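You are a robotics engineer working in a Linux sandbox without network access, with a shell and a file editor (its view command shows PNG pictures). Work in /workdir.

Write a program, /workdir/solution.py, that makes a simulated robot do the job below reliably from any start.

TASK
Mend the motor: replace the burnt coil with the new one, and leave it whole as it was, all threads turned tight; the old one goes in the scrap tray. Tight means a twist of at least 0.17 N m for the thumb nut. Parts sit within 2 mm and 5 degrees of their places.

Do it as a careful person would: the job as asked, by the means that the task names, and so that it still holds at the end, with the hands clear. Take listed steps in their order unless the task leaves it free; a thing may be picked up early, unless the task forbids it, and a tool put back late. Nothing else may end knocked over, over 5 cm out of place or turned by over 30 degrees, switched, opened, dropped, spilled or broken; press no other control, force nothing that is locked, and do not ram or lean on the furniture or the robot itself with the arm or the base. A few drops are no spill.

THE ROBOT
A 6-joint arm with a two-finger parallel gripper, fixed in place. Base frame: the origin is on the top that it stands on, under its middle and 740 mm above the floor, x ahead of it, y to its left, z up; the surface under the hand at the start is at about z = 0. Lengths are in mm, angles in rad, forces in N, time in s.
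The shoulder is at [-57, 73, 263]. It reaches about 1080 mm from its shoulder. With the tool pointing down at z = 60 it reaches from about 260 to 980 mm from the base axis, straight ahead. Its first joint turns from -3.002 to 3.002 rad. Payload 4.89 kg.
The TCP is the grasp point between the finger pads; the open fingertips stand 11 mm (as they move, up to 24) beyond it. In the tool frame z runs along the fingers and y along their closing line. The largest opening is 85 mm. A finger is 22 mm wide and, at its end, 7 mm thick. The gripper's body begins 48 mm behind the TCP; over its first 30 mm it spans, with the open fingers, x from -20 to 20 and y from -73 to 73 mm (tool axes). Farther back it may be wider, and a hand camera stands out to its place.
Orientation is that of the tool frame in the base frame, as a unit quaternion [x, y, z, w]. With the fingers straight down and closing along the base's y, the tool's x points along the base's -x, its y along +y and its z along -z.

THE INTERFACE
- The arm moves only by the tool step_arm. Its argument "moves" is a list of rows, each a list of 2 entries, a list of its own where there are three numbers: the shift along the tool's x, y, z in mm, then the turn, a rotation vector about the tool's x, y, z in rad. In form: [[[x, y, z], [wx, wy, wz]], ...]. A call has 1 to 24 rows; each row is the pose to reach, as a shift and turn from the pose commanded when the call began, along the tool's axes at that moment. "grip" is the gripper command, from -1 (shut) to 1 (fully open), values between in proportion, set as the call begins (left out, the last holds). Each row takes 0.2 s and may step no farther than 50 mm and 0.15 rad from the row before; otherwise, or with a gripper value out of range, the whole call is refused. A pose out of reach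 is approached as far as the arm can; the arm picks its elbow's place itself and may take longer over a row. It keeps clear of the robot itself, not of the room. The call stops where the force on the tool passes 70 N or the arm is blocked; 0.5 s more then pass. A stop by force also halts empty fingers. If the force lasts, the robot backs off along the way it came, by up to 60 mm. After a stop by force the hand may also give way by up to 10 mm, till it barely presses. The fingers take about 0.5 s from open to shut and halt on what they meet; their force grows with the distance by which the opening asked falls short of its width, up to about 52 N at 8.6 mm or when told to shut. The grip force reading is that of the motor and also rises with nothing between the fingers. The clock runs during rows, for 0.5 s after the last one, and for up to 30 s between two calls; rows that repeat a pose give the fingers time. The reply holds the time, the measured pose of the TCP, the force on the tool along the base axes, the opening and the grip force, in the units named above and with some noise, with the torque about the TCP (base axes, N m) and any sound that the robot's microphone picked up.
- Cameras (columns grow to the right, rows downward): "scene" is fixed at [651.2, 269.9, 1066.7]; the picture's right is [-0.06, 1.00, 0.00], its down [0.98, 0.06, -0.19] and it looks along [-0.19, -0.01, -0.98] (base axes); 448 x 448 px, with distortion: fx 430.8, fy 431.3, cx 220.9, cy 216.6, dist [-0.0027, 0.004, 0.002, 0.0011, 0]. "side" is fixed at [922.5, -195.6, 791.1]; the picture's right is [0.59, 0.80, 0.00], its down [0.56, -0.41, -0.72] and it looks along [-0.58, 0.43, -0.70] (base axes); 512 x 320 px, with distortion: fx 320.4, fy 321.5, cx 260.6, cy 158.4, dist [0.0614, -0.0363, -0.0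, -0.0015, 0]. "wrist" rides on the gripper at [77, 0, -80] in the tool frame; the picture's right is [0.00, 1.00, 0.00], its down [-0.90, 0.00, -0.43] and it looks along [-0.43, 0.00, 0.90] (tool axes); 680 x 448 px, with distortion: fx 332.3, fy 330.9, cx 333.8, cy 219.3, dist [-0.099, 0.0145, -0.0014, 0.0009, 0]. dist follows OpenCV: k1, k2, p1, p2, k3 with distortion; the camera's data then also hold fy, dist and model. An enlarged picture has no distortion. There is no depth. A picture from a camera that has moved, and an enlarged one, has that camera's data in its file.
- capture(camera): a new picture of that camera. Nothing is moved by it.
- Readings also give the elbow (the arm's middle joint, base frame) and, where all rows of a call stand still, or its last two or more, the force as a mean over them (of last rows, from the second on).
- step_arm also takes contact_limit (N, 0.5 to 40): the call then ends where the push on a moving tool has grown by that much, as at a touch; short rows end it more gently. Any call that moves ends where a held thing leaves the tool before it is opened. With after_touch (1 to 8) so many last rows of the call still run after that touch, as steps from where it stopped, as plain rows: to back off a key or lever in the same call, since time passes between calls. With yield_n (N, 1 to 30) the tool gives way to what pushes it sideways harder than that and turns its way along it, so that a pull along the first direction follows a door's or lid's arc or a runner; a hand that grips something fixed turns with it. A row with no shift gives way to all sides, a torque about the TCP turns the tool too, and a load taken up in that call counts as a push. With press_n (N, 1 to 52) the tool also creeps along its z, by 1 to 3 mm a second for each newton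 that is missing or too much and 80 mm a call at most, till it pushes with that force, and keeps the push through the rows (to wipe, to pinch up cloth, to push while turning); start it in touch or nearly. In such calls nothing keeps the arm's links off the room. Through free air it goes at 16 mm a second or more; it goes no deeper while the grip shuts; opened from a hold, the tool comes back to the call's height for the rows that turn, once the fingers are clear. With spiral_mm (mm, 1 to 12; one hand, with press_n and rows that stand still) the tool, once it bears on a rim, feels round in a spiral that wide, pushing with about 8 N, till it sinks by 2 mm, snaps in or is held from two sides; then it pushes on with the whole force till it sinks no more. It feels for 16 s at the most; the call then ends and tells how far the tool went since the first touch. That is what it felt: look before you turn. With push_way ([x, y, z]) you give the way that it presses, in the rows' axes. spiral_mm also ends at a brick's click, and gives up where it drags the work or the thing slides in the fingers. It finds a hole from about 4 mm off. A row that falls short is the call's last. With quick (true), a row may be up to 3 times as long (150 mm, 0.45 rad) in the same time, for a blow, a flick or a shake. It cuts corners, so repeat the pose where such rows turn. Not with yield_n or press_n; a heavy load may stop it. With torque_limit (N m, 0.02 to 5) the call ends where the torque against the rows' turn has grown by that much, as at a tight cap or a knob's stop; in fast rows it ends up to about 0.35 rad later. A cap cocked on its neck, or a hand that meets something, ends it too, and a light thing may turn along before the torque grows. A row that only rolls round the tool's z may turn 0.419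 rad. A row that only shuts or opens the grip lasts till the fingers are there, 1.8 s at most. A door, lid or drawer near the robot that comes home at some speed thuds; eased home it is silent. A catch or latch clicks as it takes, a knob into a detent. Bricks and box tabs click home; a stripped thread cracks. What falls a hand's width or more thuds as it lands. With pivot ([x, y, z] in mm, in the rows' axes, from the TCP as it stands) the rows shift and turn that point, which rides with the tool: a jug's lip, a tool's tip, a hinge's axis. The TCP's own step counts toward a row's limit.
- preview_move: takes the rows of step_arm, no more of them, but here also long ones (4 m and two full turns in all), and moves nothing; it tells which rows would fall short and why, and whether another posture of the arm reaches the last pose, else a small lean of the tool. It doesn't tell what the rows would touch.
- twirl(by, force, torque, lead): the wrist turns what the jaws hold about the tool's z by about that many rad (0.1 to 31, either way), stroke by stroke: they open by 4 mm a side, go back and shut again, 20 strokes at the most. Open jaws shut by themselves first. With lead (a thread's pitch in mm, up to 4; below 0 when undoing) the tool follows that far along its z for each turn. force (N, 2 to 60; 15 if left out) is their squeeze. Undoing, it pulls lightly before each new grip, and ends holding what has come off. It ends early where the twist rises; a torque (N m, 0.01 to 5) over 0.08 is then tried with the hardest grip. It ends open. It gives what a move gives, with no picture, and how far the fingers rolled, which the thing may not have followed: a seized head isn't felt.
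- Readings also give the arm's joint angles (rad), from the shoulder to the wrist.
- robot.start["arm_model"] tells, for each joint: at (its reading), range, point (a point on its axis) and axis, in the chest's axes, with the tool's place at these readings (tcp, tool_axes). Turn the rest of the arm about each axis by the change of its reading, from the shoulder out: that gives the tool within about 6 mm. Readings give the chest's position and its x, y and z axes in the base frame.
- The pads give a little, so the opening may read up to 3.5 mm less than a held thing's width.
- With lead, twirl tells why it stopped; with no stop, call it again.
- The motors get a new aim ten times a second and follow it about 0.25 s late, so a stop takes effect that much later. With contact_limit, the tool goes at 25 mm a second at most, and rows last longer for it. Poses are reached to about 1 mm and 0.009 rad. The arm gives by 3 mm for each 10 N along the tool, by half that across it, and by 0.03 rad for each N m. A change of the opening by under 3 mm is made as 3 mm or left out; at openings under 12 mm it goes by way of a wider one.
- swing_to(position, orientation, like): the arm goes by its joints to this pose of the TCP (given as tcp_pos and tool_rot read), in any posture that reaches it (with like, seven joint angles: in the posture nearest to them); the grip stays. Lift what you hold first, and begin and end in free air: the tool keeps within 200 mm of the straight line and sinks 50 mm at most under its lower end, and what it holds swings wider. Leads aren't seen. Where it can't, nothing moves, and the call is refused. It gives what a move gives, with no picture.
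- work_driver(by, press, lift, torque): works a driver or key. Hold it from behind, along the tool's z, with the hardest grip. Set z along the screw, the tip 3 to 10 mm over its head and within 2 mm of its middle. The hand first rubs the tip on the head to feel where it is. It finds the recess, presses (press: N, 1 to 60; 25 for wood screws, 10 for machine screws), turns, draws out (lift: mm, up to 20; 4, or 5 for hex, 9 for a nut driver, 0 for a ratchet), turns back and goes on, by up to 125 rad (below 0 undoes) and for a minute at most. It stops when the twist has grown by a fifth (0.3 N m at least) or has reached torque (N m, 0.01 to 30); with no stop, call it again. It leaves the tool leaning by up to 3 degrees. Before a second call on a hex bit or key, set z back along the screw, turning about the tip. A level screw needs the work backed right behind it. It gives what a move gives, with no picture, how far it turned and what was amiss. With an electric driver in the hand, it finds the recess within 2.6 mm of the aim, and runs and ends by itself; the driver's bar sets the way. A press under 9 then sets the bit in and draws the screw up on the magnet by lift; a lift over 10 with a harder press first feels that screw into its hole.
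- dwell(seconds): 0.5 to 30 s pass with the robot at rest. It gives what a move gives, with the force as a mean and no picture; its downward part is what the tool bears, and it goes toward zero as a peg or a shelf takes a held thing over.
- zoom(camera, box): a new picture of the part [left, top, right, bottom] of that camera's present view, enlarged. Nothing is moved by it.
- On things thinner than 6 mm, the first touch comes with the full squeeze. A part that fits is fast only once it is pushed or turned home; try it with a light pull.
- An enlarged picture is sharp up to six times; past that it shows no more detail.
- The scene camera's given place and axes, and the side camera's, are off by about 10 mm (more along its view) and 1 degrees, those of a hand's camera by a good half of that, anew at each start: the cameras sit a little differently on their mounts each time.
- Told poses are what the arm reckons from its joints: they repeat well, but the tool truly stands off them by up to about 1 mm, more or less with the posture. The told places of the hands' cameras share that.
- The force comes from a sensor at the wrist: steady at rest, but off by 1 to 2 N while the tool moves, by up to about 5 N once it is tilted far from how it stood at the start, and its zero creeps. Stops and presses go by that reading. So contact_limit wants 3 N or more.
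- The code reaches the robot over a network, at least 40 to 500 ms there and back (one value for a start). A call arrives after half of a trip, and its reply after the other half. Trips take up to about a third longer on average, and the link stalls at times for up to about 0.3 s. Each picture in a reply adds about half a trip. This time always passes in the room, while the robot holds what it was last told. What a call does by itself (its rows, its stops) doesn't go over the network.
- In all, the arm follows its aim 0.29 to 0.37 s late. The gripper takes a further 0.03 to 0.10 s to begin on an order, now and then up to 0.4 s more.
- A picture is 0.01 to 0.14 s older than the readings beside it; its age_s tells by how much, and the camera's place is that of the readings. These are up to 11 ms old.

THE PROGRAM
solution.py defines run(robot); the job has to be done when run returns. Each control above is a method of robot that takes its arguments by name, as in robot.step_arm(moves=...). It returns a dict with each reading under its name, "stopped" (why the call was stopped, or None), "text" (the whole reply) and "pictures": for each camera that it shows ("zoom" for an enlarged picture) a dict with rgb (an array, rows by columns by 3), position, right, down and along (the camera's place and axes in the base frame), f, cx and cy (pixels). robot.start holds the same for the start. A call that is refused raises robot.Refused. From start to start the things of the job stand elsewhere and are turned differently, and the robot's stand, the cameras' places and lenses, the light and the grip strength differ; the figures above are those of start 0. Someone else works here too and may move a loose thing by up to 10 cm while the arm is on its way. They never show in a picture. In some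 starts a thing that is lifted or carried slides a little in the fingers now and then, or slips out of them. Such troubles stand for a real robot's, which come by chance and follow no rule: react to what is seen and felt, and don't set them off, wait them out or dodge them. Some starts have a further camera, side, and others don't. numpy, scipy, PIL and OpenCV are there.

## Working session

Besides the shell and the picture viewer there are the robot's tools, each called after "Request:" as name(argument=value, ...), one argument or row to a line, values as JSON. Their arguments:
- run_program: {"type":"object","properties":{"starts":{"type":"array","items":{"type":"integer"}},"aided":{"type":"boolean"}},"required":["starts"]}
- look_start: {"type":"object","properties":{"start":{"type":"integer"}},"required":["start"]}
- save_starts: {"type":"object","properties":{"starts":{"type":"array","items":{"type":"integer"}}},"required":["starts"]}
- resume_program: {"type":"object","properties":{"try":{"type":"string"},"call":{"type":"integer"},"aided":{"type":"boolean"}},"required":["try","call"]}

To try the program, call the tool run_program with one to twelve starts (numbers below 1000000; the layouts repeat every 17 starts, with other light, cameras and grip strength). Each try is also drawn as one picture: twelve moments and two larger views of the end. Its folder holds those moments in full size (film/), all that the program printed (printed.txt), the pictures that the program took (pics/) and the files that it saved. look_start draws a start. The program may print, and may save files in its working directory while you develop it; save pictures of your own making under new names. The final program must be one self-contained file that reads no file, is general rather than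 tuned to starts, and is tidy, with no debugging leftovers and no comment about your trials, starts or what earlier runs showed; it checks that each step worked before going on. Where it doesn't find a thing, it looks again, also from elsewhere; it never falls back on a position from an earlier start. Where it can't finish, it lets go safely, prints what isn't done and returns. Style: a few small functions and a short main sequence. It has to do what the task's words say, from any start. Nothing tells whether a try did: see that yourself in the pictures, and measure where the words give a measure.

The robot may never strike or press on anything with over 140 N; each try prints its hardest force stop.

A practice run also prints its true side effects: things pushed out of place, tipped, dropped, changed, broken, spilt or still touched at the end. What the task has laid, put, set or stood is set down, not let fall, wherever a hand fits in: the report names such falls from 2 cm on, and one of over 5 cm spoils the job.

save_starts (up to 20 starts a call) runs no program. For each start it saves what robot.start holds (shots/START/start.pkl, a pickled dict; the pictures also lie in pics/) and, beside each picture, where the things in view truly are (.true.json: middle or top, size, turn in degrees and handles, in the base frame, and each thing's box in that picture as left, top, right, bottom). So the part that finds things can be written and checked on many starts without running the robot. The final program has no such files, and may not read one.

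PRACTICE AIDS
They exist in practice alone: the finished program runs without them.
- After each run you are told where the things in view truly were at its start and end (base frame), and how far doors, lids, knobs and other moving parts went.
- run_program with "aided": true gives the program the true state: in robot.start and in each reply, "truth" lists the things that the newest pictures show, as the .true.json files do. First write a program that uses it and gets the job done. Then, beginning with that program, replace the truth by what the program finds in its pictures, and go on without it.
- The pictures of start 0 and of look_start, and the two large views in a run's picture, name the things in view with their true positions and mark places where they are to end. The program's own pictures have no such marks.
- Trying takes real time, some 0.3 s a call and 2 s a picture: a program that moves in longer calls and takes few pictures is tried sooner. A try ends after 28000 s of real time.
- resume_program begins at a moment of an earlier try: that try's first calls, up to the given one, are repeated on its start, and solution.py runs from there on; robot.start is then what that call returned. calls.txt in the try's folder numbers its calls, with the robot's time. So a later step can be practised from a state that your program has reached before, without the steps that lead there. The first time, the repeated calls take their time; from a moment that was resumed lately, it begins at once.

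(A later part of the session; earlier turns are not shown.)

Request:
run_program(
  starts=[3,6,7,12,5,11,13,14,15,16,2000,2001],
  aided=true,
)

```text
start 3: the program ran to its end; ended at 1095 s after 591 calls; force stops 0; side effects: none; picture: runs/062_start3/film.png
truly, at the start (base frame, mm): new coil middle [528.0, 122.0, 20.0], turned -177.0 degrees; motor cover middle [350.0, 200.0, 81.0], turned 0.0 degrees; thumb nut middle [304.0, 200.0, 93.0], turned 0.0 degrees; thumb nut middle [396.0, 200.0, 93.0], turned 0.0 degrees; fan propeller middle [349.0, 214.0, 134.0], turned 0.0 degrees; burnt coil middle [350.0, 200.0, 58.0], turned 0.0 degrees; motor scrap top [701.0, 248.0, 4.0], turned -13.0 degrees; fan motor leaflet middle [350.0, 522.0, 133.0], turned -8.0 degrees; rotor stand middle [540.0, 310.0, 8.0], turned 0.0 degrees
truly, at the end (base frame, mm): motor rotor middle [350.0, 200.0, 86.0], turned 1.0 degrees; new coil middle [350.0, 200.0, 58.0], turned -177.0 degrees; motor cover middle [350.0, 200.0, 81.0], turned 0.0 degrees; thumb nut middle [304.0, 200.0, 93.0], turned -12.0 degrees; thumb nut middle [396.0, 200.0, 93.0], turned -130.0 degrees; fan propeller middle [399.0, 29.0, 18.0], turned 0.0 degrees; burnt coil middle [702.0, 249.0, 24.0], turned 0.0 degrees; motor scrap top [701.0, 248.0, 4.0], turned -13.0 degrees; rotor stand middle [540.0, 310.0, 8.0], turned 0.0 degrees; fan motor leaflet middle [350.0, 522.0, 133.0], turned -8.0 degrees; pivot block middle [210.0, -120.0, 15.0], turned -14.0 degrees; scrap tray middle [701.0, 248.0, 13.0], turned -13.0 degrees
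The thumb nuts took a twist of 0.51 and 0.45 N m.
rounds 0.16/0.57 0.15/0.61 0.20/0.51 0.24/0.12 0.40/0.11 0.32/0.16 0.52/0.06 0.38/0.06 0.51/0.04 0.45/0.05
PROBE final 0.04: 28 53 39' 68' 71'
PROBE final 0.04: 35 33 41' 58' 44'
       [350.0, 200.0, 81.0]:0.0/0 b nut [304.0, 200.0, 93.0]:-12.0/0 b nut [396.0, 200.0, 93.0]:-130.0/0
The motor is mended.

start 6: the program ran to its end; ended at 1070 s after 637 calls; force stops 0; side effects: none; picture: runs/062_start6/film.png
truly, at the start (base frame, mm): new coil middle [616.0, 134.0, 20.0], turned 125.0 degrees; motor cover middle [450.0, 150.0, 81.0], turned 0.0 degrees; thumb nut middle [404.0, 150.0, 93.0], turned 0.0 degrees; thumb nut middle [496.0, 150.0, 93.0], turned 0.0 degrees; fan propeller middle [449.0, 164.0, 134.0], turned 0.0 degrees; burnt coil middle [450.0, 150.0, 58.0], turned 0.0 degrees; motor scrap top [799.0, 277.0, 4.0], turned -11.0 degrees; fan motor leaflet middle [364.0, 459.0, 133.0], turned -13.0 degrees
truly, at the end (base frame, mm): motor rotor middle [450.0, 150.0, 86.0], turned 0.0 degrees; new coil middle [450.0, 151.0, 58.0], turned 125.0 degrees; motor cover middle [450.0, 150.0, 81.0], turned 0.0 degrees; thumb nut middle [404.0, 150.0, 93.0], turned -156.0 degrees; thumb nut middle [496.0, 150.0, 93.0], turned -145.0 degrees; fan propeller middle [474.0, -26.0, 18.0], turned 0.0 degrees; burnt coil middle [767.0, 314.0, 29.0], turned 43.0 degrees; motor scrap top [798.0, 279.0, 4.0], turned -13.0 degrees; rotor stand middle [640.0, 260.0, 8.0], turned 0.0 degrees; fan motor leaflet middle [364.0, 459.0, 133.0], turned -13.0 degrees; pivot block middle [310.0, -170.0, 15.0], turned -14.0 degrees; scrap tray middle [798.0, 279.0, 13.0], turned -13.0 degrees
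Trouble: the burnt coil slipped out of the fingers.
The thumb nuts took a twist of 0.43 and 0.41 N m.
rounds 0.16/0.74 0.14/0.64 0.37/0.12 0.23/0.11 0.44/0.06 0.43/0.09 0.45/0.13 0.43/0.16 0.43/0.06 0.41/0.08
PROBE final 0.26: 25 41 37 38 36 39 34 25 37 46 42 29 29 43 52 37 45 37 45 50
PROBE final 0.16: 27 39 40 29 40 45 46 41 39 42 51 37
       [450.0, 150.0, 81.0]:0.0/0 b nut [404.0, 150.0, 93.0]:-156.0/0 b nut [496.0, 150.0, 93.0]:-145.0/0
The motor is mended.

start 7: the program ran to its end; ended at 1096 s after 618 calls; force stops 0; side effects: none; picture: runs/062_start7/film.png
truly, at the start (base frame, mm): new coil middle [532.0, 238.0, 20.0], turned 112.0 degrees; motor cover middle [450.0, 100.0, 81.0], turned 0.0 degrees; thumb nut middle [404.0, 100.0, 93.0], turned 0.0 degrees; thumb nut middle [496.0, 100.0, 93.0], turned 0.0 degrees; fan propeller middle [449.0, 114.0, 134.0], turned 0.0 degrees; burnt coil middle [450.0, 100.0, 58.0], turned 0.0 degrees; motor scrap top [752.0, 57.0, 4.0], turned -7.0 degrees; fan motor leaflet middle [452.0, 401.0, 133.0], turned -3.0 degrees
truly, at the end (base frame, mm): motor rotor middle [450.0, 100.0, 86.0], turned 0.0 degrees; new coil middle [450.0, 100.0, 58.0], turned -164.0 degrees; motor cover middle [450.0, 100.0, 81.0], turned 0.0 degrees; thumb nut middle [404.0, 100.0, 93.0], turned -123.0 degrees; thumb nut middle [496.0, 100.0, 93.0], turned -134.0 degrees; fan propeller middle [499.0, -71.0, 18.0], turned 1.0 degrees; burnt coil middle [752.0, 57.0, 24.0], turned 1.0 degrees; motor scrap top [752.0, 57.0, 4.0], turned -7.0 degrees; rotor stand middle [640.0, 210.0, 8.0], turned 0.0 degrees; fan motor leaflet middle [452.0, 401.0, 133.0], turned -3.0 degrees; scrap tray middle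 [752.0, 57.0, 13.0], turned -7.0 degrees; pivot block middle [310.0, -220.0, 15.0], turned -14.0 degrees
The thumb nuts took a twist of 0.45 and 0.43 N m.
rounds 0.14/0.54 0.15/0.60 0.37/0.11 0.20/0.13 0.44/0.07 0.44/0.18 0.47/0.10 0.50/0.10 0.45/0.09 0.43/0.08
PROBE final 0.03: 36 35 37 50 69
PROBE final 0.06: 25 50 61 58 68
       [450.0, 100.0, 81.0]:0.0/0 b nut [404.0, 100.0, 93.0]:-123.0/0 b nut [496.0, 100.0, 93.0]:-134.0/0
The motor is mended.

start 12: the program ran to its end; ended at 1172 s after 602 calls; force stops 0; side effects: none; picture: runs/062_start12/film.png
truly, at the start (base frame, mm): new coil middle [625.0, 271.0, 20.0], turned 59.0 degrees; motor cover middle [450.0, 250.0, 81.0], turned 0.0 degrees; thumb nut middle [404.0, 250.0, 93.0], turned 0.0 degrees; thumb nut middle [496.0, 250.0, 93.0], turned 0.0 degrees; fan propeller middle [449.0, 264.0, 134.0], turned 0.0 degrees; burnt coil middle [450.0, 250.0, 58.0], turned 0.0 degrees; motor scrap top [833.0, 241.0, 4.0], turned 37.0 degrees
truly, at the end (base frame, mm): motor rotor middle [450.0, 250.0, 86.0], turned -1.0 degrees; new coil middle [450.0, 250.0, 58.0], turned 59.0 degrees; motor cover middle [450.0, 250.0, 81.0], turned -1.0 degrees; thumb nut middle [404.0, 250.0, 93.0], turned -132.0 degrees; thumb nut middle [496.0, 250.0, 93.0], turned -133.0 degrees; fan propeller middle [474.0, 75.0, 18.0], turned -1.0 degrees; burnt coil middle [832.0, 242.0, 24.0], turned 1.0 degrees; motor scrap top [833.0, 241.0, 4.0], turned 37.0 degrees; rotor stand middle [640.0, 360.0, 8.0], turned 0.0 degrees; fan motor leaflet middle [564.0, 566.0, 133.0], turned 6.0 degrees; pivot block middle [310.0, -70.0, 15.0], turned -14.0 degrees; scrap tray middle [833.0, 241.0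, 13.0], turned 37.0 degrees
The thumb nuts took a twist of 0.44 and 0.42 N m.
rounds 0.15/0.32 0.15/0.59 0.27/0.12 0.25/0.12 0.45/0.46 0.43/0.11 0.42/0.11 0.42/0.18 0.44/0.08 0.42/0.08
PROBE final 0.06: 28 37 39 46' 54' 57'
PROBE final 0.04: 36 47 55' 68' 55'
       [450.0, 250.0, 81.0]:-1.0/0 b nut [404.0, 250.0, 93.0]:-132.0/0 b nut [496.0, 250.0, 93.0]:-133.0/0
The motor is mended.

start 5: the program ran to its end; ended at 1377 s after 688 calls; force stops 0; side effects: none; picture: runs/062_start5/film.png
truly, at the start (base frame, mm): new coil middle [599.0, 79.0, 20.0], turned -1.0 degrees; motor cover middle [400.0, 250.0, 81.0], turned 0.0 degrees; thumb nut middle [354.0, 250.0, 93.0], turned 0.0 degrees; thumb nut middle [446.0, 250.0, 93.0], turned 0.0 degrees; fan propeller middle [399.0, 264.0, 134.0], turned 0.0 degrees; burnt coil middle [400.0, 250.0, 58.0], turned 0.0 degrees; motor scrap top [595.0, 202.0, 4.0], turned 0.0 degrees; fan motor leaflet middle [282.0, 503.0, 133.0], turned 12.0 degrees
truly, at the end (base frame, mm): motor rotor middle [400.0, 250.0, 86.0], turned 0.0 degrees; new coil middle [400.0, 250.0, 58.0], turned -2.0 degrees; motor cover middle [400.0, 250.0, 80.0], turned 0.0 degrees; thumb nut middle [354.0, 250.0, 93.0], turned -108.0 degrees; thumb nut middle [446.0, 250.0, 93.0], turned 170.0 degrees; fan propeller middle [424.0, 69.0, 18.0], turned 0.0 degrees; burnt coil middle [594.0, 203.0, 24.0], turned 1.0 degrees; motor scrap top [595.0, 202.0, 4.0], turned 0.0 degrees; scrap tray middle [595.0, 202.0, 13.0], turned 0.0 degrees; fan motor leaflet middle [282.0, 503.0, 133.0], turned 12.0 degrees; rotor stand middle [590.0, 360.0, 8.0], turned 0.0 degrees; pivot block middle [260.0, -70.0, 15.0],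 turned -14.0 degrees
Trouble: the thumb nut slipped out of the fingers.
Trouble: the thumb nut slipped out of the fingers.
The thumb nuts took a twist of 0.44 and 0.56 N m.
rounds 0.15/0.34 0.14/0.70 0.23/0.42 0.36/0.12 0.43/0.17 0.42/0.08 0.43/0.08 0.46/0.08 0.44/0.08 0.56/0.03
PROBE final 0.29: 28 25 32 34 27 26 35 38 37 42 43 39 39' 47' 43' 40' 47'
PROBE final 0.24: 31 41 36 38 34 27 37 43 41 42 42' 49' 50' 49'
       [400.0, 250.0, 80.0]:0.0/0 b nut [354.0, 250.0, 93.0]:-108.0/0 b nut [446.0, 250.0, 93.0]:170.0/0
The motor is mended.

start 11: the program ran to its end; ended at 1352 s after 616 calls; force stops 0; side effects: none; picture: runs/062_start11/film.png
truly, at the start (base frame, mm): new coil middle [504.0, 97.0, 20.0], turned -35.0 degrees; motor cover middle [498.0, 251.0, 81.0], turned 0.0 degrees; thumb nut middle [452.0, 251.0, 93.0], turned 0.0 degrees; thumb nut middle [544.0, 251.0, 93.0], turned 0.0 degrees; fan propeller middle [496.0, 265.0, 134.0], turned 0.0 degrees; burnt coil middle [498.0, 251.0, 58.0], turned 0.0 degrees; motor scrap top [794.0, 199.0, 4.0], turned 8.0 degrees; rotor stand middle [688.0, 361.0, 8.0], turned 0.0 degrees; scrap tray middle [794.0, 199.0, 13.0], turned 8.0 degrees
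truly, at the end (base frame, mm): motor rotor middle [498.0, 251.0, 86.0], turned 1.0 degrees; new coil middle [498.0, 251.0, 58.0], turned -36.0 degrees; motor cover middle [498.0, 251.0, 81.0], turned 0.0 degrees; thumb nut middle [452.0, 251.0, 93.0], turned -136.0 degrees; thumb nut middle [544.0, 251.0, 93.0], turned -57.0 degrees; fan propeller middle [521.0, 75.0, 18.0], turned -1.0 degrees; burnt coil middle [793.0, 200.0, 24.0], turned -4.0 degrees; motor scrap top [794.0, 199.0, 4.0], turned 8.0 degrees; rotor stand middle [688.0, 361.0, 8.0], turned 0.0 degrees; fan motor leaflet middle [403.0, 523.0, 133.0], turned 10.0 degrees; scrap tray middle [794.0, 199.0, 13.0], turned 8.0 degrees; pivot block middle [358.0, -69.0, 15.0], turned -14.0 degrees
The thumb nuts took a twist of 0.41 and 0.43 N m.
rounds 0.16/0.74 0.14/0.84 0.33/0.11 0.25/0.12 0.42/0.06 0.43/0.14 0.48/0.14 0.46/0.13 0.41/0.08 0.43/0.08
PROBE final 0.06: 30 54 56 47' 52'
PROBE final 0.03: 39 51 51' 64' 55'
       [498.0, 251.0, 81.0]:0.0/0 b nut [452.0, 251.0, 93.0]:-136.0/0 b nut [544.0, 251.0, 93.0]:-57.0/0
The motor is mended.

start 13: the program ran to its end; ended at 1144 s after 616 calls; force stops 0; side effects: none; picture: runs/062_start13/film.png
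truly, at the start (base frame, mm): new coil middle [512.0, 58.0, 20.0], turned -63.0 degrees; motor cover middle [350.0, 250.0, 81.0], turned 0.0 degrees; thumb nut middle [304.0, 250.0, 93.0], turned 0.0 degrees; thumb nut middle [396.0, 250.0, 93.0], turned 0.0 degrees; fan propeller middle [349.0, 264.0, 134.0], turned 0.0 degrees; motor scrap top [614.0, 185.0, 4.0], turned -177.0 degrees; rotor stand middle [540.0, 360.0, 8.0], turned 0.0 degrees; fan motor leaflet middle [277.0, 560.0, 133.0], turned 11.0 degrees; scrap tray middle [614.0, 185.0, 13.0], turned -177.0 degrees
truly, at the end (base frame, mm): motor rotor middle [350.0, 250.0, 86.0], turned 0.0 degrees; new coil middle [350.0, 250.0, 58.0], turned -63.0 degrees; motor cover middle [350.0, 250.0, 81.0], turned 0.0 degrees; thumb nut middle [304.0, 250.0, 93.0], turned 0.0 degrees; thumb nut middle [396.0, 250.0, 93.0], turned -134.0 degrees; fan propeller middle [399.0, 79.0, 18.0], turned -2.0 degrees; burnt coil middle [614.0, 185.0, 24.0], turned 0.0 degrees; motor scrap top [614.0, 185.0, 4.0], turned -177.0 degrees; rotor stand middle [540.0, 360.0, 8.0], turned 0.0 degrees; fan motor leaflet middle [277.0, 560.0, 133.0], turned 11.0 degrees; scrap tray middle [614.0, 185.0, 13.0], turned -177.0 degrees; pivot block middle [210.0, -70.0, 15.0], turned -14.0 degrees
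Trouble: the thumb nut is not where it was.
The thumb nuts took a twist of 0.46 and 0.44 N m.
rounds 0.14/0.69 0.15/0.59 0.23/0.12 0.21/0.21 0.43/0.14 0.43/0.09 0.44/0.13 0.42/0.10 0.46/0.06 0.44/0.05
PROBE final 0.04: 44 41 56 60 69
PROBE final 0.03: 36 51 46 65 49
       [350.0, 250.0, 81.0]:0.0/0 b nut [304.0, 250.0, 93.0]:0.0/0 b nut [396.0, 250.0, 93.0]:-134.0/0
The motor is mended.

start 14: the program ran to its end; ended at 1207 s after 594 calls; force stops 0; side effects: none; picture: runs/062_start14/film.png
truly, at the start (base frame, mm): new coil middle [513.0, 111.0, 20.0], turned -18.0 degrees; motor cover middle [350.0, 200.0, 81.0], turned 0.0 degrees; thumb nut middle [304.0, 200.0, 93.0], turned 0.0 degrees; thumb nut middle [396.0, 200.0, 93.0], turned 0.0 degrees; fan propeller middle [349.0, 214.0, 134.0], turned 0.0 degrees; burnt coil middle [350.0, 200.0, 58.0], turned 0.0 degrees; motor scrap top [722.0, 211.0, 4.0], turned 4.0 degrees; pivot block middle [210.0, -120.0, 15.0], turned -14.0 degrees
truly, at the end (base frame, mm): motor rotor middle [350.0, 200.0, 86.0], turned 0.0 degrees; new coil middle [350.0, 200.0, 58.0], turned -17.0 degrees; motor cover middle [350.0, 200.0, 81.0], turned 0.0 degrees; thumb nut middle [304.0, 200.0, 93.0], turned -117.0 degrees; thumb nut middle [396.0, 200.0, 93.0], turned -132.0 degrees; fan propeller middle [399.0, 29.0, 18.0], turned 0.0 degrees; burnt coil middle [722.0, 211.0, 24.0], turned 1.0 degrees; motor scrap top [722.0, 211.0, 4.0], turned 4.0 degrees; rotor stand middle [540.0, 310.0, 8.0], turned 0.0 degrees; fan motor leaflet middle [489.0, 549.0, 133.0], turned -1.0 degrees; pivot block middle [210.0, -120.0, 15.0], turned -14.0 degrees; scrap tray middle [722.0, 211.0,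 13.0], turned 4.0 degrees
The thumb nuts took a twist of 0.48 and 0.45 N m.
rounds 0.15/0.45 0.14/0.56 0.34/0.11 0.25/0.11 0.47/0.06 0.43/0.13 0.42/0.18 0.43/0.18 0.48/0.01 0.45/0.06
PROBE final 0.06: 35 34 55 61' 46'
PROBE final 0.04: 38 43 44' 51' 57'
       [350.0, 200.0, 81.0]:0.0/0 b nut [304.0, 200.0, 93.0]:-117.0/0 b nut [396.0, 200.0, 93.0]:-132.0/0
The motor is mended.

start 15: the program ran to its end; ended at 1076 s after 621 calls; force stops 1, the hardest at 70 N; side effects: none; picture: runs/062_start15/film.png
truly, at the start (base frame, mm): new coil middle [327.0, 75.0, 20.0], turned 76.0 degrees; motor cover middle [300.0, 200.0, 81.0], turned 0.0 degrees; thumb nut middle [254.0, 200.0, 93.0], turned 0.0 degrees; thumb nut middle [346.0, 200.0, 93.0], turned 0.0 degrees; fan propeller middle [299.0, 214.0, 134.0], turned 0.0 degrees; burnt coil middle [300.0, 200.0, 58.0], turned 0.0 degrees; motor scrap top [565.0, 184.0, 4.0], turned -88.0 degrees; scrap tray middle [565.0, 184.0, 13.0], turned -88.0 degrees; washer rest middle [660.0, -40.0, 7.0], turned -9.0 degrees; rotor stand middle [490.0, 310.0, 8.0], turned 0.0 degrees
truly, at the end (base frame, mm): motor rotor middle [300.0, 200.0, 86.0], turned 0.0 degrees; new coil middle [300.0, 200.0, 58.0], turned 75.0 degrees; motor cover middle [300.0, 200.0, 81.0], turned 0.0 degrees; thumb nut middle [254.0, 200.0, 93.0], turned -57.0 degrees; thumb nut middle [346.0, 200.0, 93.0], turned -137.0 degrees; fan propeller middle [384.0, 34.0, 18.0], turned -1.0 degrees; burnt coil middle [566.0, 185.0, 24.0], turned 1.0 degrees; motor scrap top [565.0, 184.0, 4.0], turned -88.0 degrees; fan motor leaflet middle [179.0, 433.0, 133.0], turned 8.0 degrees; rotor stand middle [490.0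, 310.0, 8.0], turned 0.0 degrees; scrap tray middle [565.0, 184.0, 13.0], turned -88.0 degrees; pivot block middle [160.0, -120.0, 15.0], turned -14.0 degrees
The thumb nuts took a twist of 0.48 and 0.49 N m.
rounds 0.15/0.69 0.15/0.66 0.23/0.41 0.26/0.11 0.44/0.03 0.43/0.08 0.45/0.16 0.42/0.26 0.48/0.06 0.49/0.04
PROBE final 0.03: 43 48 65 54 63
PROBE final 0.03: 35 40 56 59 54
       [300.0, 200.0, 81.0]:0.0/0 b nut [254.0, 200.0, 93.0]:-57.0/0 b nut [346.0, 200.0, 93.0]:-137.0/0
The motor is mended.

start 16: the program ran to its end; ended at 1157 s after 617 calls; force stops 0; side effects: none; picture: runs/062_start16/film.png
truly, at the start (base frame, mm): new coil middle [642.0, 225.0, 20.0], turned -114.0 degrees; motor cover middle [498.0, 201.0, 81.0], turned 0.0 degrees; thumb nut middle [452.0, 201.0, 93.0], turned 0.0 degrees; thumb nut middle [544.0, 201.0, 93.0], turned 0.0 degrees; fan propeller middle [497.0, 215.0, 134.0], turned 0.0 degrees; burnt coil middle [498.0, 201.0, 58.0], turned 0.0 degrees; motor scrap top [844.0, 321.0, 4.0], turned 15.0 degrees; pivot block middle [358.0, -119.0, 15.0], turned -14.0 degrees
truly, at the end (base frame, mm): motor rotor middle [498.0, 201.0, 86.0], turned 0.0 degrees; new coil middle [498.0, 200.0, 58.0], turned -114.0 degrees; motor cover middle [498.0, 201.0, 81.0], turned 0.0 degrees; thumb nut middle [452.0, 201.0, 93.0], turned -153.0 degrees; thumb nut middle [544.0, 201.0, 93.0], turned -148.0 degrees; fan propeller middle [522.0, 24.0, 18.0], turned 0.0 degrees; burnt coil middle [845.0, 320.0, 24.0], turned 0.0 degrees; motor scrap top [844.0, 321.0, 4.0], turned 15.0 degrees; rotor stand middle [688.0, 311.0, 8.0], turned 0.0 degrees; fan motor leaflet middle [437.0, 480.0, 133.0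], turned 8.0 degrees; pivot block middle [358.0, -119.0, 15.0], turned -14.0 degrees; scrap tray middle [844.0, 321.0, 13.0], turned 15.0 degrees
The thumb nuts took a twist of 0.52 and 0.43 N m.
rounds 0.14/0.77 0.15/0.59 0.37/0.12 0.22/0.18 0.43/0.08 0.43/0.15 0.45/0.10 0.43/0.11 0.52/0.05 0.43/0.06
PROBE final 0.29: 34 38 33 25 40 29 45 32 46 36 33 41 39' 50' 51' 53'
PROBE final 0.24: 42 27 29 46 43 35 38 39 46 39 38' 54' 40' 55'
       [498.0, 201.0, 81.0]:0.0/0 b nut [452.0, 201.0, 93.0]:-153.0/0 b nut [544.0, 201.0, 93.0]:-148.0/0
The motor is mended.

start 2000: the program ran to its end; ended at 1314 s after 615 calls; force stops 0; side effects: none; picture: runs/062_start2000/film.png
truly, at the start (base frame, mm): motor rotor middle [498.0, 251.0, 86.0], turned 0.0 degrees; new coil middle [504.0, 97.0, 20.0], turned -35.0 degrees; motor cover middle [498.0, 251.0, 81.0], turned 0.0 degrees; thumb nut middle [452.0, 251.0, 93.0], turned 0.0 degrees; thumb nut middle [544.0, 251.0, 93.0], turned 0.0 degrees; fan propeller middle [496.0, 265.0, 134.0], turned 0.0 degrees; burnt coil middle [498.0, 251.0, 58.0], turned 0.0 degrees; motor scrap top [794.0, 199.0, 4.0], turned 8.0 degrees; pivot block middle [358.0, -69.0, 15.0], turned -14.0 degrees
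truly, at the end (base frame, mm): motor rotor middle [498.0, 251.0, 86.0], turned 0.0 degrees; new coil middle [498.0, 250.0, 58.0], turned -36.0 degrees; motor cover middle [498.0, 251.0, 81.0], turned 0.0 degrees; thumb nut middle [452.0, 251.0, 93.0], turned -133.0 degrees; thumb nut middle [544.0, 251.0, 93.0], turned -76.0 degrees; fan propeller middle [547.0, 79.0, 18.0], turned 0.0 degrees; burnt coil middle [795.0, 199.0, 24.0], turned 0.0 degrees; motor scrap top [794.0, 199.0, 4.0], turned 8.0 degrees; rotor stand middle [688.0, 361.0, 8.0], turned 0.0 degrees; fan motor leaflet middle [403.0, 523.0, 133.0], turned 10.0 degrees; scrap tray middle [794.0, 199.0, 13.0], turned 8.0 degrees; pivot block middle [358.0, -69.0, 15.0], turned -14.0 degrees
Trouble: the thumb nut is not where it was.
The thumb nuts took a twist of 0.42 and 0.38 N m.
rounds 0.15/0.72 0.15/0.39 0.32/0.11 0.25/0.12 0.42/0.07 0.45/0.11 0.43/0.11 0.49/0.16 0.42/0.07 0.38/0.08
PROBE final 0.03: 34 46 62' 44' 59'
PROBE final 0.03: 40 47 48' 52' 59'
       [498.0, 251.0, 81.0]:0.0/0 b nut [452.0, 251.0, 93.0]:-133.0/0 b nut [544.0, 251.0, 93.0]:-76.0/0
The motor is mended.

start 2001: the program ran to its end; ended at 1149 s after 614 calls; force stops 0; side effects: none; picture: runs/062_start2001/film.png
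truly, at the start (base frame, mm): new coil middle [624.0, 271.0, 20.0], turned 59.0 degrees; motor cover middle [449.0, 250.0, 81.0], turned 0.0 degrees; thumb nut middle [403.0, 250.0, 93.0], turned 0.0 degrees; thumb nut middle [495.0, 250.0, 93.0], turned 0.0 degrees; fan propeller middle [447.0, 264.0, 134.0], turned 0.0 degrees; burnt coil middle [449.0, 250.0, 58.0], turned 0.0 degrees; motor scrap top [832.0, 242.0, 4.0], turned 37.0 degrees
truly, at the end (base frame, mm): motor rotor middle [449.0, 250.0, 86.0], turned 0.0 degrees; new coil middle [449.0, 250.0, 58.0], turned 59.0 degrees; motor cover middle [449.0, 250.0, 81.0], turned 0.0 degrees; thumb nut middle [403.0, 250.0, 93.0], turned 174.0 degrees; thumb nut middle [495.0, 250.0, 93.0], turned -114.0 degrees; fan propeller middle [473.0, 74.0, 18.0], turned 0.0 degrees; burnt coil middle [831.0, 241.0, 24.0], turned 0.0 degrees; motor scrap top [832.0, 242.0, 4.0], turned 37.0 degrees; rotor stand middle [639.0, 360.0, 8.0], turned 0.0 degrees; fan motor leaflet middle [563.0, 566.0, 133.0], turned 6.0 degrees; pivot block middle [309.0, -70.0, 15.0], turned -14.0 degrees; scrap tray middle [832.0, 242.0, 13.0], turned 37.0 degrees
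The thumb nuts took a twist of 0.49 and 0.44 N m.
rounds 0.14/0.55 0.15/0.89 0.43/0.11 0.23/0.12 0.44/0.06 0.43/0.13 0.42/0.09 0.45/0.10 0.49/0.06 0.44/0.09
PROBE final 0.31: 30 19 36 23 25 30 38 32 36 27 42 48 32 37' 40' 44' 44' 48' 55'
PROBE final 0.24: 30 38 37 41 47 37 36 45 45 38 46' 45'
       [449.0, 250.0, 81.0]:0.0/0 b nut [403.0, 250.0, 93.0]:174.0/0 b nut [495.0, 250.0, 93.0]:-114.0/0
The motor is mended.
```

```bash
cd /workdir; sed -n '/STEP scrap_old_coil/,/STEP refit new/p' runs/062_start6/log.txt | cut -c1-250 | head -70; echo ======; grep -n -B14 -A8 "70 N\|passed 70\|force on the tool passed\|too high" runs/062_start15/log.txt | cut -c1-220 | head -60; grep -o "w [0-9.]* .\{20,\}" runs/062_start15/log.txt | cut -d' ' -f3- | sed 's/row [0-9]*/row/' | sort | uniq -c
```

```text
 273.3 #139 STEP scrap_old_coil
 275.1 #140    step 6 {} [734.5, 60.7, 284.6] j6 -0.105 F [-0.5, -0.2, -0.5] Tz 0.01 w 40.0  
 278.6 #141    step 14 {'grip': 1.0} [500.3, 120.4, 400.0] j6 -1.6 F [-0.7, -0.1, 0.3] Tz 0.01 w 85.2  
 278.6 #142   sight scrap tray [142] [805.95 282.47 -10.47] tilt 0.0 yaw -11.8 0.53
 281.4 #143    step 9 {'grip': 1.0} [716.9, 282.6, 285.1] j6 -1.349 F [-1.0, -0.4, 0.1] Tz 0.01 w 85.2  
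 283.0 #145    step 4 {'grip': 1.0} [806.3, 259.0, 284.5] j6 -1.405 F [-1.0, 0.2, 0.1] Tz 0.0 w 85.2  
 283.0 #146  examine scrap tray [798.55 277.69  -0.  ] tilt 0.0 yaw -11.6 mid [798.55 277.69  12.5 ] TRUE [799.0, 277.0, 13.0] tilt 0 yaw -11.0 z [0.0, 25.0]
 286.7 #147    step 14 {'grip': 0.32} [448.8, 151.4, 185.9] j6 0.044 F [-0.3, 0.3, 0.0] Tz 0.0 w 56.5  
 288.0 #148    step 3 {'grip': 0.32} [449.4, 151.2, 123.2] j6 0.044 F [-1.0, 0.0, 0.4] Tz 0.01 w 56.5  
 291.0 #149    step 12 {'contact_limit': 5} [448.8, 151.3, 93.5] j6 0.044 F [-0.4, -0.5, 0.5] Tz 0.01 w 56.5  
 292.7 #150    step 1 {'grip': -1.0} [448.9, 151.1, 93.7] j6 0.045 F [-1.0, -1.7, 3.7] Tz 0.04 w 48.0  
 297.4 #151    step 20 {} [449.2, 151.1, 203.0] j6 0.045 F [-0.9, -0.3, -3.3] Tz -0.01 w 48.0  
 299.2 #152    step 5 {} [569.7, 194.4, 202.9] j6 0.119 F [-1.2, -0.2, -3.4] Tz 0.0 w 48.0  
 301.2 #153    step 8 {} [795.9, 276.7, 106.6] j6 0.19 F [-1.0, -0.2, 0.2] Tz 0.01 w 0.0 stopped in row 8: the held thing left the tool; the commanded pose is  
 301.2 #153 PRINT Trouble: the burnt coil slipped out of the fingers.
 302.3 #154    step 1 {'grip': -0.2} [795.8, 276.6, 106.6] j6 0.19 F [-0.7, -0.2, 0.0] Tz 0.01 w 34.0  
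 303.9 #155    step 5 {} [795.8, 276.8, 146.7] j6 0.19 F [-0.6, 0.1, -0.4] Tz 0.0 w 34.0  
 305.2 #156    step 3 {} [795.8, 277.1, 185.7] j6 0.19 F [-1.0, 0.3, -0.4] Tz 0.0 w 34.0  
 306.7 #157    step 4 {} [795.9, 277.2, 284.6] j6 0.19 F [-0.5, 0.1, 0.1] Tz -0.01 w 34.0  
 308.4 #158    step 2 {'grip': 1.0} [785.2, 315.0, 284.4] j6 0.241 F [-0.7, -0.4, 0.0] Tz 0.01 w 85.2  
 310.0 #160    step 4 {'grip': 1.0} [798.8, 207.8, 285.0] j6 0.101 F [-1.0, 0.4, 0.3] Tz 0.01 w 85.2  
 310.0 #161  examine scrap tray [797.7 279.7  -0. ] tilt 0.0 yaw -12.9 mid [797.7 279.7  12.5] TRUE [798.0, 279.0, 13.0] tilt 0 yaw -13.0 z [0.0, 25.0]
 311.6 #162    step 4 {'grip': 1.0} [784.2, 316.1, 285.1] j6 0.244 F [-0.6, -0.9, 0.1] Tz 0.0 w 85.2  
 313.3 #164    step 4 {'grip': 1.0} [795.7, 206.3, 285.5] j6 0.099 F [-0.7, 0.3, 0.0] Tz 0.0 w 85.2  
 313.3 #165   sight burnt coil [163, 165] [768.5  311.96  -2.81] tilt 0.0 yaw 2.4 0.44
 313.3 #165   sight burnt coil [163, 165] [767.39 289.85  34.76] tilt 90.0 yaw -176.5 0.41
 313.3 #165  examine burnt coil None mid None TRUE [767.0, 314.0, 29.0] tilt 14 yaw 43.0 z [1.0, 57.0]
 315.6 #166    step 4 {'grip': 1.0} [777.6, 270.6, 339.9] j6 0.188 F [-0.8, -0.4, -0.3] Tz 0.01 w 85.2  
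 315.6 #167   sight burnt coil [167] [768.81 313.98  -2.83] tilt 0.0 yaw -20.8 0.71; [1087.77  372.79   30.2 ] tilt 90.0 yaw 91.6 0.51; [675.16  92.31  29.13] tilt 90.0 yaw 138.4 0.24
 315.6 #167   sight burnt coil [167] 
 315.6 #167   sight burnt coil [167] 
 317.8 #168    step 3 {'grip': 1.0} [768.9, 320.3, 284.5] j6 0.255 F [-0.5, 0.0, 0.3] Tz 0.0 w 85.2  
 320.1 #170    step 3 {'grip': 1.0} [768.8, 244.2, 285.0] j6 0.155 F [-0.8, 0.3, 0.3] Tz -0.01 w 85.2  
 320.1 #171   sight burnt coil [169, 171] [778.98 325.7   30.51] tilt 90.0 yaw -43.1 0.45
 320.1 #171   sight burnt coil [169, 171] [767.11 313.48   5.83] tilt 0.0 yaw 10.7 0.59
 320.1 #171  examine burnt coil [768.15 319.22   8.98] tilt 14.5 yaw 16.5 mid [766.6  314.6   27.86] TRUE [767.0, 314.0, 29.0] tilt 14 yaw 43.0 z [1.0, 57.0]
 320.1 #171 STEP refit new coil
 944.1 #561 STEP scrap_old_coil
 947.5 #562    step 12 {'grip': 1.0} [784.7, 315.1, 283.9] j6 0.243 F [-1.4, 0.6, 0.4] Tz 0.0 w 84.8  
 949.1 #564    step 4 {'grip': 1.0} [797.8, 209.8, 284.0] j6 0.105 F [-1.1, 0.5, -0.2] Tz -0.01 w 84.8  
 949.1 #565  examine scrap tray [797.61 279.71  -0.  ] tilt 0.0 yaw -12.9 mid [797.61 279.71  12.5 ] TRUE [798.0, 279.0, 13.0] tilt 0 yaw -13.0 z [0.0, 25.0]
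 950.8 #566    step 4 {'grip': 1.0} [766.1, 320.3, 288.7] j6 0.255 F [-1.4, 0.1, -0.2] Tz 0.0 w 84.8  
 952.3 #568    step 3 {'grip': 1.0} [766.7, 244.2, 288.7] j6 0.155 F [-1.2, 0.8, 0.0] Tz 0.0 w 84.8  
 952.3 #569   sight burnt coil [567, 569] [767.57 313.89   4.57] tilt 0.0 yaw -3.2 0.50
 952.3 #569   sight burnt coil [567, 569] [767.4  313.83   5.12] tilt 0.0 yaw 7.3 0.65
 952.3 #569  examine burnt coil [767.66 319.52   8.98] tilt 14.5 yaw 21.9 mid [766.55 314.77  27.86] TRUE [767.0, 314.0, 29.0] tilt 14 yaw 43.0 z [1.0, 57.0]
 952.3 #569 STEP _experiment
 952.3 #569 PRINT rounds 0.16/0.74 0.14/0.64 0.37/0.12 0.23/0.11 0.44/0.06 0.43/0.09 0.45/0.13 0.43/0.16 0.43/0.06 0.41/0.08
 983.8 #570 STEP remove propeller
 986.7 #571    step 11 {'grip': 1.0} [478.7, -0.4, 339.1] j6 -0.325 F [-1.0, 0.8, 0.0] Tz 0.0 w 84.8  
 988.9 #573    step 7 {'grip': -0.01} [449.0, 150.4, 188.1] j6 0.045 F [-1.4, 0.1, 0.1] Tz 0.0 w 41.5  
 991.8 #574    step 11 {'contact_limit': 5} [449.3, 150.2, 158.2] j6 0.045 F [-1.1, 0.5, 0.1] Tz 0.0 w 41.5  
 993.4 #575    step 1 {'grip': -1.0} [449.3, 150.1, 158.4] j6 0.045 F [-1.5, 0.3, 0.7] Tz 0.0 w 33.5  
 995.5 #576    step 7 {} [449.2, 149.8, 189.2] j6 0.044 F [-1.2, 0.7, -1.0] Tz -0.01 w 33.5  ['heard: pop']
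 997.5 #578    step 6 {} [474.4, -40.2, 188.2] j6 -0.424 F [-1.3, 1.3, -0.4] Tz -0.01 w 33.5  
 999.0 #579    step 4 {} [474.7, -39.2, 96.6] j6 -0.422 F [-1.6, 0.5, -0.1] Tz 0.0 w 33.5  
1001.6 #580    step 10 {'contact_limit': 6} [474.6, -39.6, 52.4] j6 -0.424 F [-1.0, 0.3, 0.0] Tz 0.0 w 33.5  
1004.0 #581    step 16 {'contact_limit': 4} [474.8, -39.7, 42.5] j6 -0.424 F [-1.2, 0.4, 0.4] Tz 0.02 w 33.5 stopped in row 9: the force on the tool changed by as much as was aske 
1005.0 #582    step 1 {'grip': 0.21} [474.8, -39.7, 42.4] j6 -0.424 F [-1.4, 0.6, 0.1] Tz 0.02 w 52.0  
1006.9 #583    step 6 {} [474.8, -39.8, 87.7] j6 -0.428 F [-1.1, 0.6, -0.7] Tz 0.0 w 52.0  
1006.9 #583  set [474.29 -39.74   0.  ] [ 0.   -0.11]
1008.4 #584    step 4 {} [474.7, -39.6, 185.1] j6 -0.428 F [-1.1, 0.6, -0.5] Tz -0.01 w 52.0  
1009.4 #585    step 2 {} [474.7, -39.6, 185.0] j6 -0.002 F [-1.5, 0.5, -0.6] Tz -0.01 w 52.0  
1010.7 #586    step 3 {} [474.6, -39.7, 230.4] j6 -0.003 F [-1.0, 0.4, -0.5] Tz 0.0 w 52.0  
1012.6 #587    step 6 {'grip': 1.0} [448.8, 150.5, 230.0] j6 0.037 F [-0.9, -0.2, 0.3] Tz 0.01 w 84.8  
1014.2 #589    step 4 {'grip': -0.25} [403.0, 149.9, 185.6] j6 0.382 F [-0.9, 0.1, 0.2] Tz 0.0 w 32.0  
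1015.3 #590    step 2 {'grip': -0.25} [403.3, 150.2, 145.7] j6 0.382 F [-1.5, 0.4, 0.4] Tz 0.0 w 32.0  
1018.4 #591    step 12 {'contact_limit': 5} [402.5, 149.8, 115.5] j6 0.382 F [-1.5, 0.6, 0.2] Tz -0.01 w 32.0  
1019.5 #592    step 1 {'grip': -1.0} [402.6, 150.1, 115.7] j6 0.382 F [-1.7, 2.0, 1.5] Tz 0.01 w 23.2  
1020.5 #593    step 2 {} [402.5, 150.2, 115.7] j6 0.403 F [-1.1, 0.6, 1.0] Tz 0.24 w 23.2  
======
572- 981.0 #572    step 6 {'grip': 1.0} [566.5, 274.8, 287.3] j6 0.26 F [0.7, 0.8, 0.9] Tz 0.02 w 85.1  
573- 983.1 #574    step 6 {'grip': 1.0} [566.5, 114.1, 286.3] j6 -0.042 F [0.8, 1.2, 0.8] Tz 0.02 w 85.1  
574- 983.1 #575  examine burnt coil [567.06 184.49   4.  ] tilt 0.4 yaw 6.6 mid [566.94 184.44  23.5 ] TRUE [566.0, 185.0, 24.0] tilt 0 yaw 1.0 z [4.0, 44.0]
575- 983.1 #575 STEP _experiment
576- 983.1 #575 PRINT rounds 0.15/0.69 0.15/0.66 0.23/0.41 0.26/0.11 0.44/0.03 0.43/0.08 0.45/0.16 0.42/0.26 0.48/0.06 0.49/0.04
577-1014.0 #576 STEP remove propeller
578-1015.9 #577    step 6 {'grip': 1.0} [383.4, 58.1, 339.6] j6 -0.246 F [0.7, 1.1, 0.8] Tz 0.02 w 85.1  
579-1018.2 #579    step 7 {'grip': -0.01} [300.0, 200.1, 188.5] j6 0.25 F [0.5, 0.5, 1.0] Tz 0.02 w 42.3  
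580-1021.3 #580    step 12 {'contact_limit': 5} [300.2, 200.3, 158.5] j6 0.25 F [0.5, 1.0, 1.0] Tz 0.01 w 42.3  
581-1022.4 #581    step 1 {'grip': -1.0} [300.2, 200.3, 158.7] j6 0.248 F [0.4, 0.7, 1.4] Tz 0.01 w 33.6  
582-1024.5 #582    step 7 {} [299.9, 200.2, 189.2] j6 0.25 F [0.1, 1.2, 0.7] Tz 0.01 w 33.6  ['heard: pop']
583-1026.5 #584    step 6 {} [385.0, 19.5, 189.6] j6 -0.363 F [0.5, 1.5, 0.3] Tz 0.02 w 33.6  
584-1028.0 #585    step 4 {} [384.7, 19.5, 97.9] j6 -0.365 F [0.6, 0.9, 0.9] Tz 0.02 w 33.6  
585-1031.0 #586    step 11 {'contact_limit': 6} [385.3, 19.7, 53.0] j6 -0.361 F [0.5, 1.4, 1.0] Tz 0.03 w 33.6  
586:1033.4 #587    step 16 {'contact_limit': 4} [385.5, 19.6, 43.0] j6 -0.363 F [0.3, 0.3, 0.7] Tz 0.01 w 33.6 stopped in row 10: the force on the tool passed its limit at 70 N (the 
587-1034.5 #588    step 1 {'grip': 0.21} [385.4, 19.7, 42.9] j6 -0.363 F [0.3, 0.6, 0.9] Tz 0.0 w 52.1  
588-1036.4 #589    step 6 {} [385.1, 19.8, 88.2] j6 -0.363 F [0.6, 1.4, 0.9] Tz 0.01 w 52.1  
589-1036.4 #589  set [385.46  20.12   0.  ] [0. 0.]
590-1037.9 #590    step 4 {} [385.2, 20.1, 185.2] j6 -0.361 F [0.3, 0.9, 0.9] Tz 0.0 w 52.1  
591-1038.9 #591    step 1 {} [385.3, 20.0, 185.1] j6 -0.002 F [0.2, 1.1, 1.1] Tz 0.01 w 52.1  
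592-1040.2 #592    step 3 {} [385.0, 20.0, 230.3] j6 -0.003 F [0.2, 1.8, 0.8] Tz 0.0 w 52.1  
593-1042.3 #593    step 7 {'grip': 1.0} [304.4, 202.7, 230.2] j6 0.26 F [0.2, 0.7, 0.7] Tz 0.03 w 85.1  
594-1043.8 #595    step 3 {'grip': -0.25} [253.7, 199.9, 184.9] j6 0.098 F [0.4, 1.0, 0.9] Tz 0.01 w 31.9  
      1 0.75; [340.   174.89  68.19] tilt 90.0 yaw 179.8 0.23
      1 0.77; [340.16 214.88  68.08] tilt 90.0 yaw -0.2 0.22
      1 0.87; [257.24 187.72  29.08] tilt 90.0 yaw -0.1 0.45; [548.45 134.54  29.86] tilt 90.0 yaw -86.6 0.39
      1 mid [300.6  200.41  80.65] TRUE [300.0, 200.0, 81.0] tilt 0 yaw 0.0 z [63.0, 98.0]
      1 mid [327.98  74.97  19.5 ] TRUE [327.0, 75.0, 20.0] tilt 0 yaw 76.0 z [0.0, 40.0]
      1 mid [565.36 183.2   12.5 ] TRUE [565.0, 184.0, 13.0] tilt 0 yaw -88.0 z [0.0, 25.0]
      1 mid [565.48 183.34  12.5 ] TRUE [565.0, 184.0, 13.0] tilt 0 yaw -88.0 z [0.0, 25.0]
      1 mid [566.58 183.79  12.5 ] TRUE [565.0, 184.0, 13.0] tilt 0 yaw -88.0 z [0.0, 25.0]
      1 mid [566.9 184.5  23.5] TRUE [566.0, 185.0, 24.0] tilt 0 yaw 1.0 z [4.0, 44.0]
      1 mid [566.94 184.44  23.5 ] TRUE [566.0, 185.0, 24.0] tilt 0 yaw 1.0 z [4.0, 44.0]
      1 mid [685.53  55.2   17.78] TRUE [685.0, 56.0, 18.0] tilt 0 yaw 0.0 z [0.0, 35.0]
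      9 stopped in row: the force on the tool changed by as much as was ask 
      4 stopped in row: the force on the tool changed by as much as was aske 
      1 stopped in row: the force on the tool passed its limit at 70 N (the 
      1 z [37.0, 135.0] | [490.0, 310.0, 8.0] tilt 0 yaw 0.0 z [0.0, 16.0]
```

View /workdir/runs/062_start6/film.png

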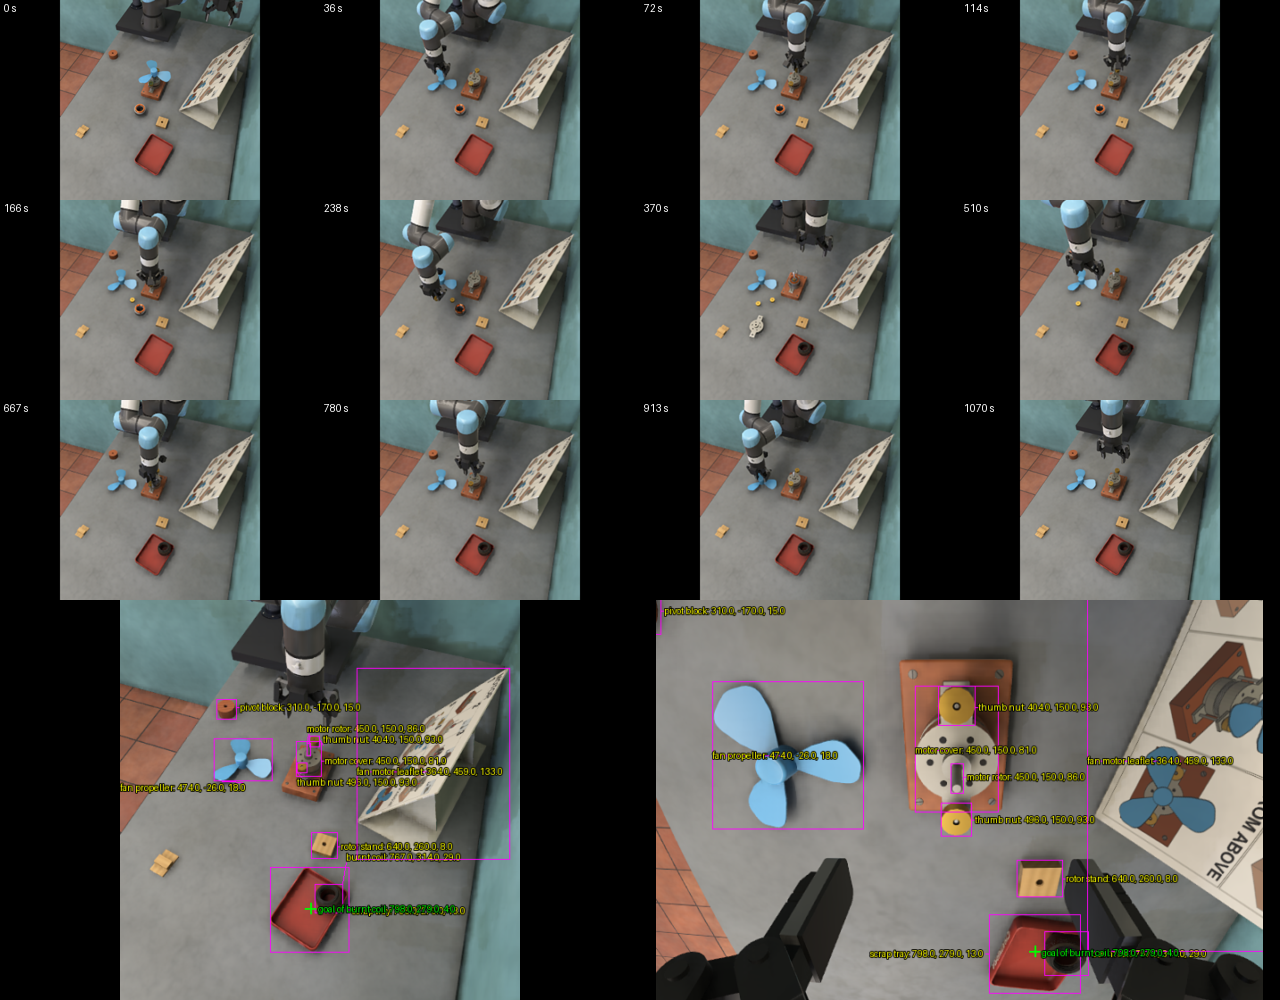

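```bash
cd /workdir && grep -H -B3 "passed its limit" runs/0[3-6]*/log.txt | cut -c1-215 | tail -70; ls -d runs/0[3-6]*/log.txt | wc -l; sed -n 555,563p runs/062_start6/calls.txt
```

```text
runs/036_start48/log.txt-  27.7 #15    step 6 {} [384.0, 15.2, 189.3] j6 -0.382 F [-0.3, 0.2, -0.3] Tz -0.01 w 33.6  
runs/036_start48/log.txt-  29.4 #16    step 4 {} [383.9, 15.1, 97.6] j6 -0.384 F [-0.5, 0.0, 0.0] Tz 0.02 w 33.6  
runs/036_start48/log.txt-  32.2 #17    step 10 {'contact_limit': 6} [384.4, 14.9, 52.9] j6 -0.375 F [-0.5, -0.1, -0.5] Tz 0.0 w 33.6  
runs/036_start48/log.txt:  34.7 #18    step 16 {'contact_limit': 4} [384.3, 15.2, 43.1] j6 -0.374 F [-0.1, 0.2, -0.3] Tz 0.02 w 33.6 stopped in row 10: the force on the tool passed its limit at 70 N (the 
--
runs/044_start1006/log.txt-1069.8 #15    step 6 {} [386.9, 14.9, 189.6] j6 -0.379 F [0.0, 0.0, -0.1] Tz -0.01 w 33.6  
runs/044_start1006/log.txt-1071.6 #16    step 4 {} [387.3, 15.1, 97.7] j6 -0.379 F [0.0, -0.3, 0.0] Tz 0.01 w 33.6  
runs/044_start1006/log.txt-1074.5 #17    step 10 {'contact_limit': 6} [387.4, 14.9, 52.8] j6 -0.379 F [0.1, -0.3, 0.3] Tz 0.01 w 33.6  
runs/044_start1006/log.txt:1077.2 #18    step 16 {'contact_limit': 4} [387.1, 15.1, 43.6] j6 -0.377 F [-0.4, -0.1, 0.3] Tz -0.01 w 33.6 stopped in row 9: the force on the tool passed its limit at 70 N (the  
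--
runs/051_start1/log.txt- 501.4 #236    step 3 {'grip': 0.32} [400.6, 200.0, 122.7] j6 0.182 F [0.0, -0.4, 0.7] Tz 0.01 w 56.4  
runs/051_start1/log.txt- 504.7 #237    step 12 {'contact_limit': 5} [399.9, 199.9, 92.4] j6 0.182 F [0.9, 0.0, 1.2] Tz 0.02 w 56.4  
runs/051_start1/log.txt- 506.7 #238    step 1 {'grip': -1.0} [399.8, 199.9, 92.5] j6 0.182 F [1.4, 0.3, 0.9] Tz 0.03 w 47.1  
runs/051_start1/log.txt: 508.1 #239    step 12 {'press_n': 45} [400.8, 200.0, 90.5] j6 0.187 F [1.7, 0.3, 1.9] Tz 0.02 w 46.4 stopped in row 4: the force on the tool passed its limit at 92 N (the  
--
runs/052_start2/log.txt-  27.6 #15    step 6 {} [420.5, 14.6, 190.7] j6 -0.34 F [0.2, 0.0, -0.4] Tz -0.01 w 33.5  
runs/052_start2/log.txt-  29.1 #16    step 4 {} [420.2, 14.3, 97.9] j6 -0.342 F [0.2, -0.2, 0.3] Tz 0.0 w 33.5  
runs/052_start2/log.txt-  31.8 #17    step 10 {'contact_limit': 6} [420.3, 14.5, 53.0] j6 -0.342 F [-0.3, 0.0, 0.3] Tz 0.0 w 33.5  
runs/052_start2/log.txt:  34.4 #18    step 16 {'contact_limit': 4} [420.6, 14.5, 43.3] j6 -0.34 F [-0.2, -0.2, 0.0] Tz -0.01 w 33.5 stopped in row 10: the force on the tool passed its limit at 70 N (the 
--
runs/062_start15/log.txt-1026.5 #584    step 6 {} [385.0, 19.5, 189.6] j6 -0.363 F [0.5, 1.5, 0.3] Tz 0.02 w 33.6  
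runs/062_start15/log.txt-1028.0 #585    step 4 {} [384.7, 19.5, 97.9] j6 -0.365 F [0.6, 0.9, 0.9] Tz 0.02 w 33.6  
runs/062_start15/log.txt-1031.0 #586    step 11 {'contact_limit': 6} [385.3, 19.7, 53.0] j6 -0.361 F [0.5, 1.4, 1.0] Tz 0.03 w 33.6  
runs/062_start15/log.txt:1033.4 #587    step 16 {'contact_limit': 4} [385.5, 19.6, 43.0] j6 -0.363 F [0.3, 0.3, 0.7] Tz 0.01 w 33.6 stopped in row 10: the force on the tool passed its limit at 70 N (the 
108
555 938.0 s step_arm
556 939.1 s step_arm
557 940.6 s step_arm
558 942.0 s step_arm
559 942.1 s zoom
560 944.1 s step_arm
561 944.1 s zoom
562 947.5 s step_arm
563 947.5 s zoom
```

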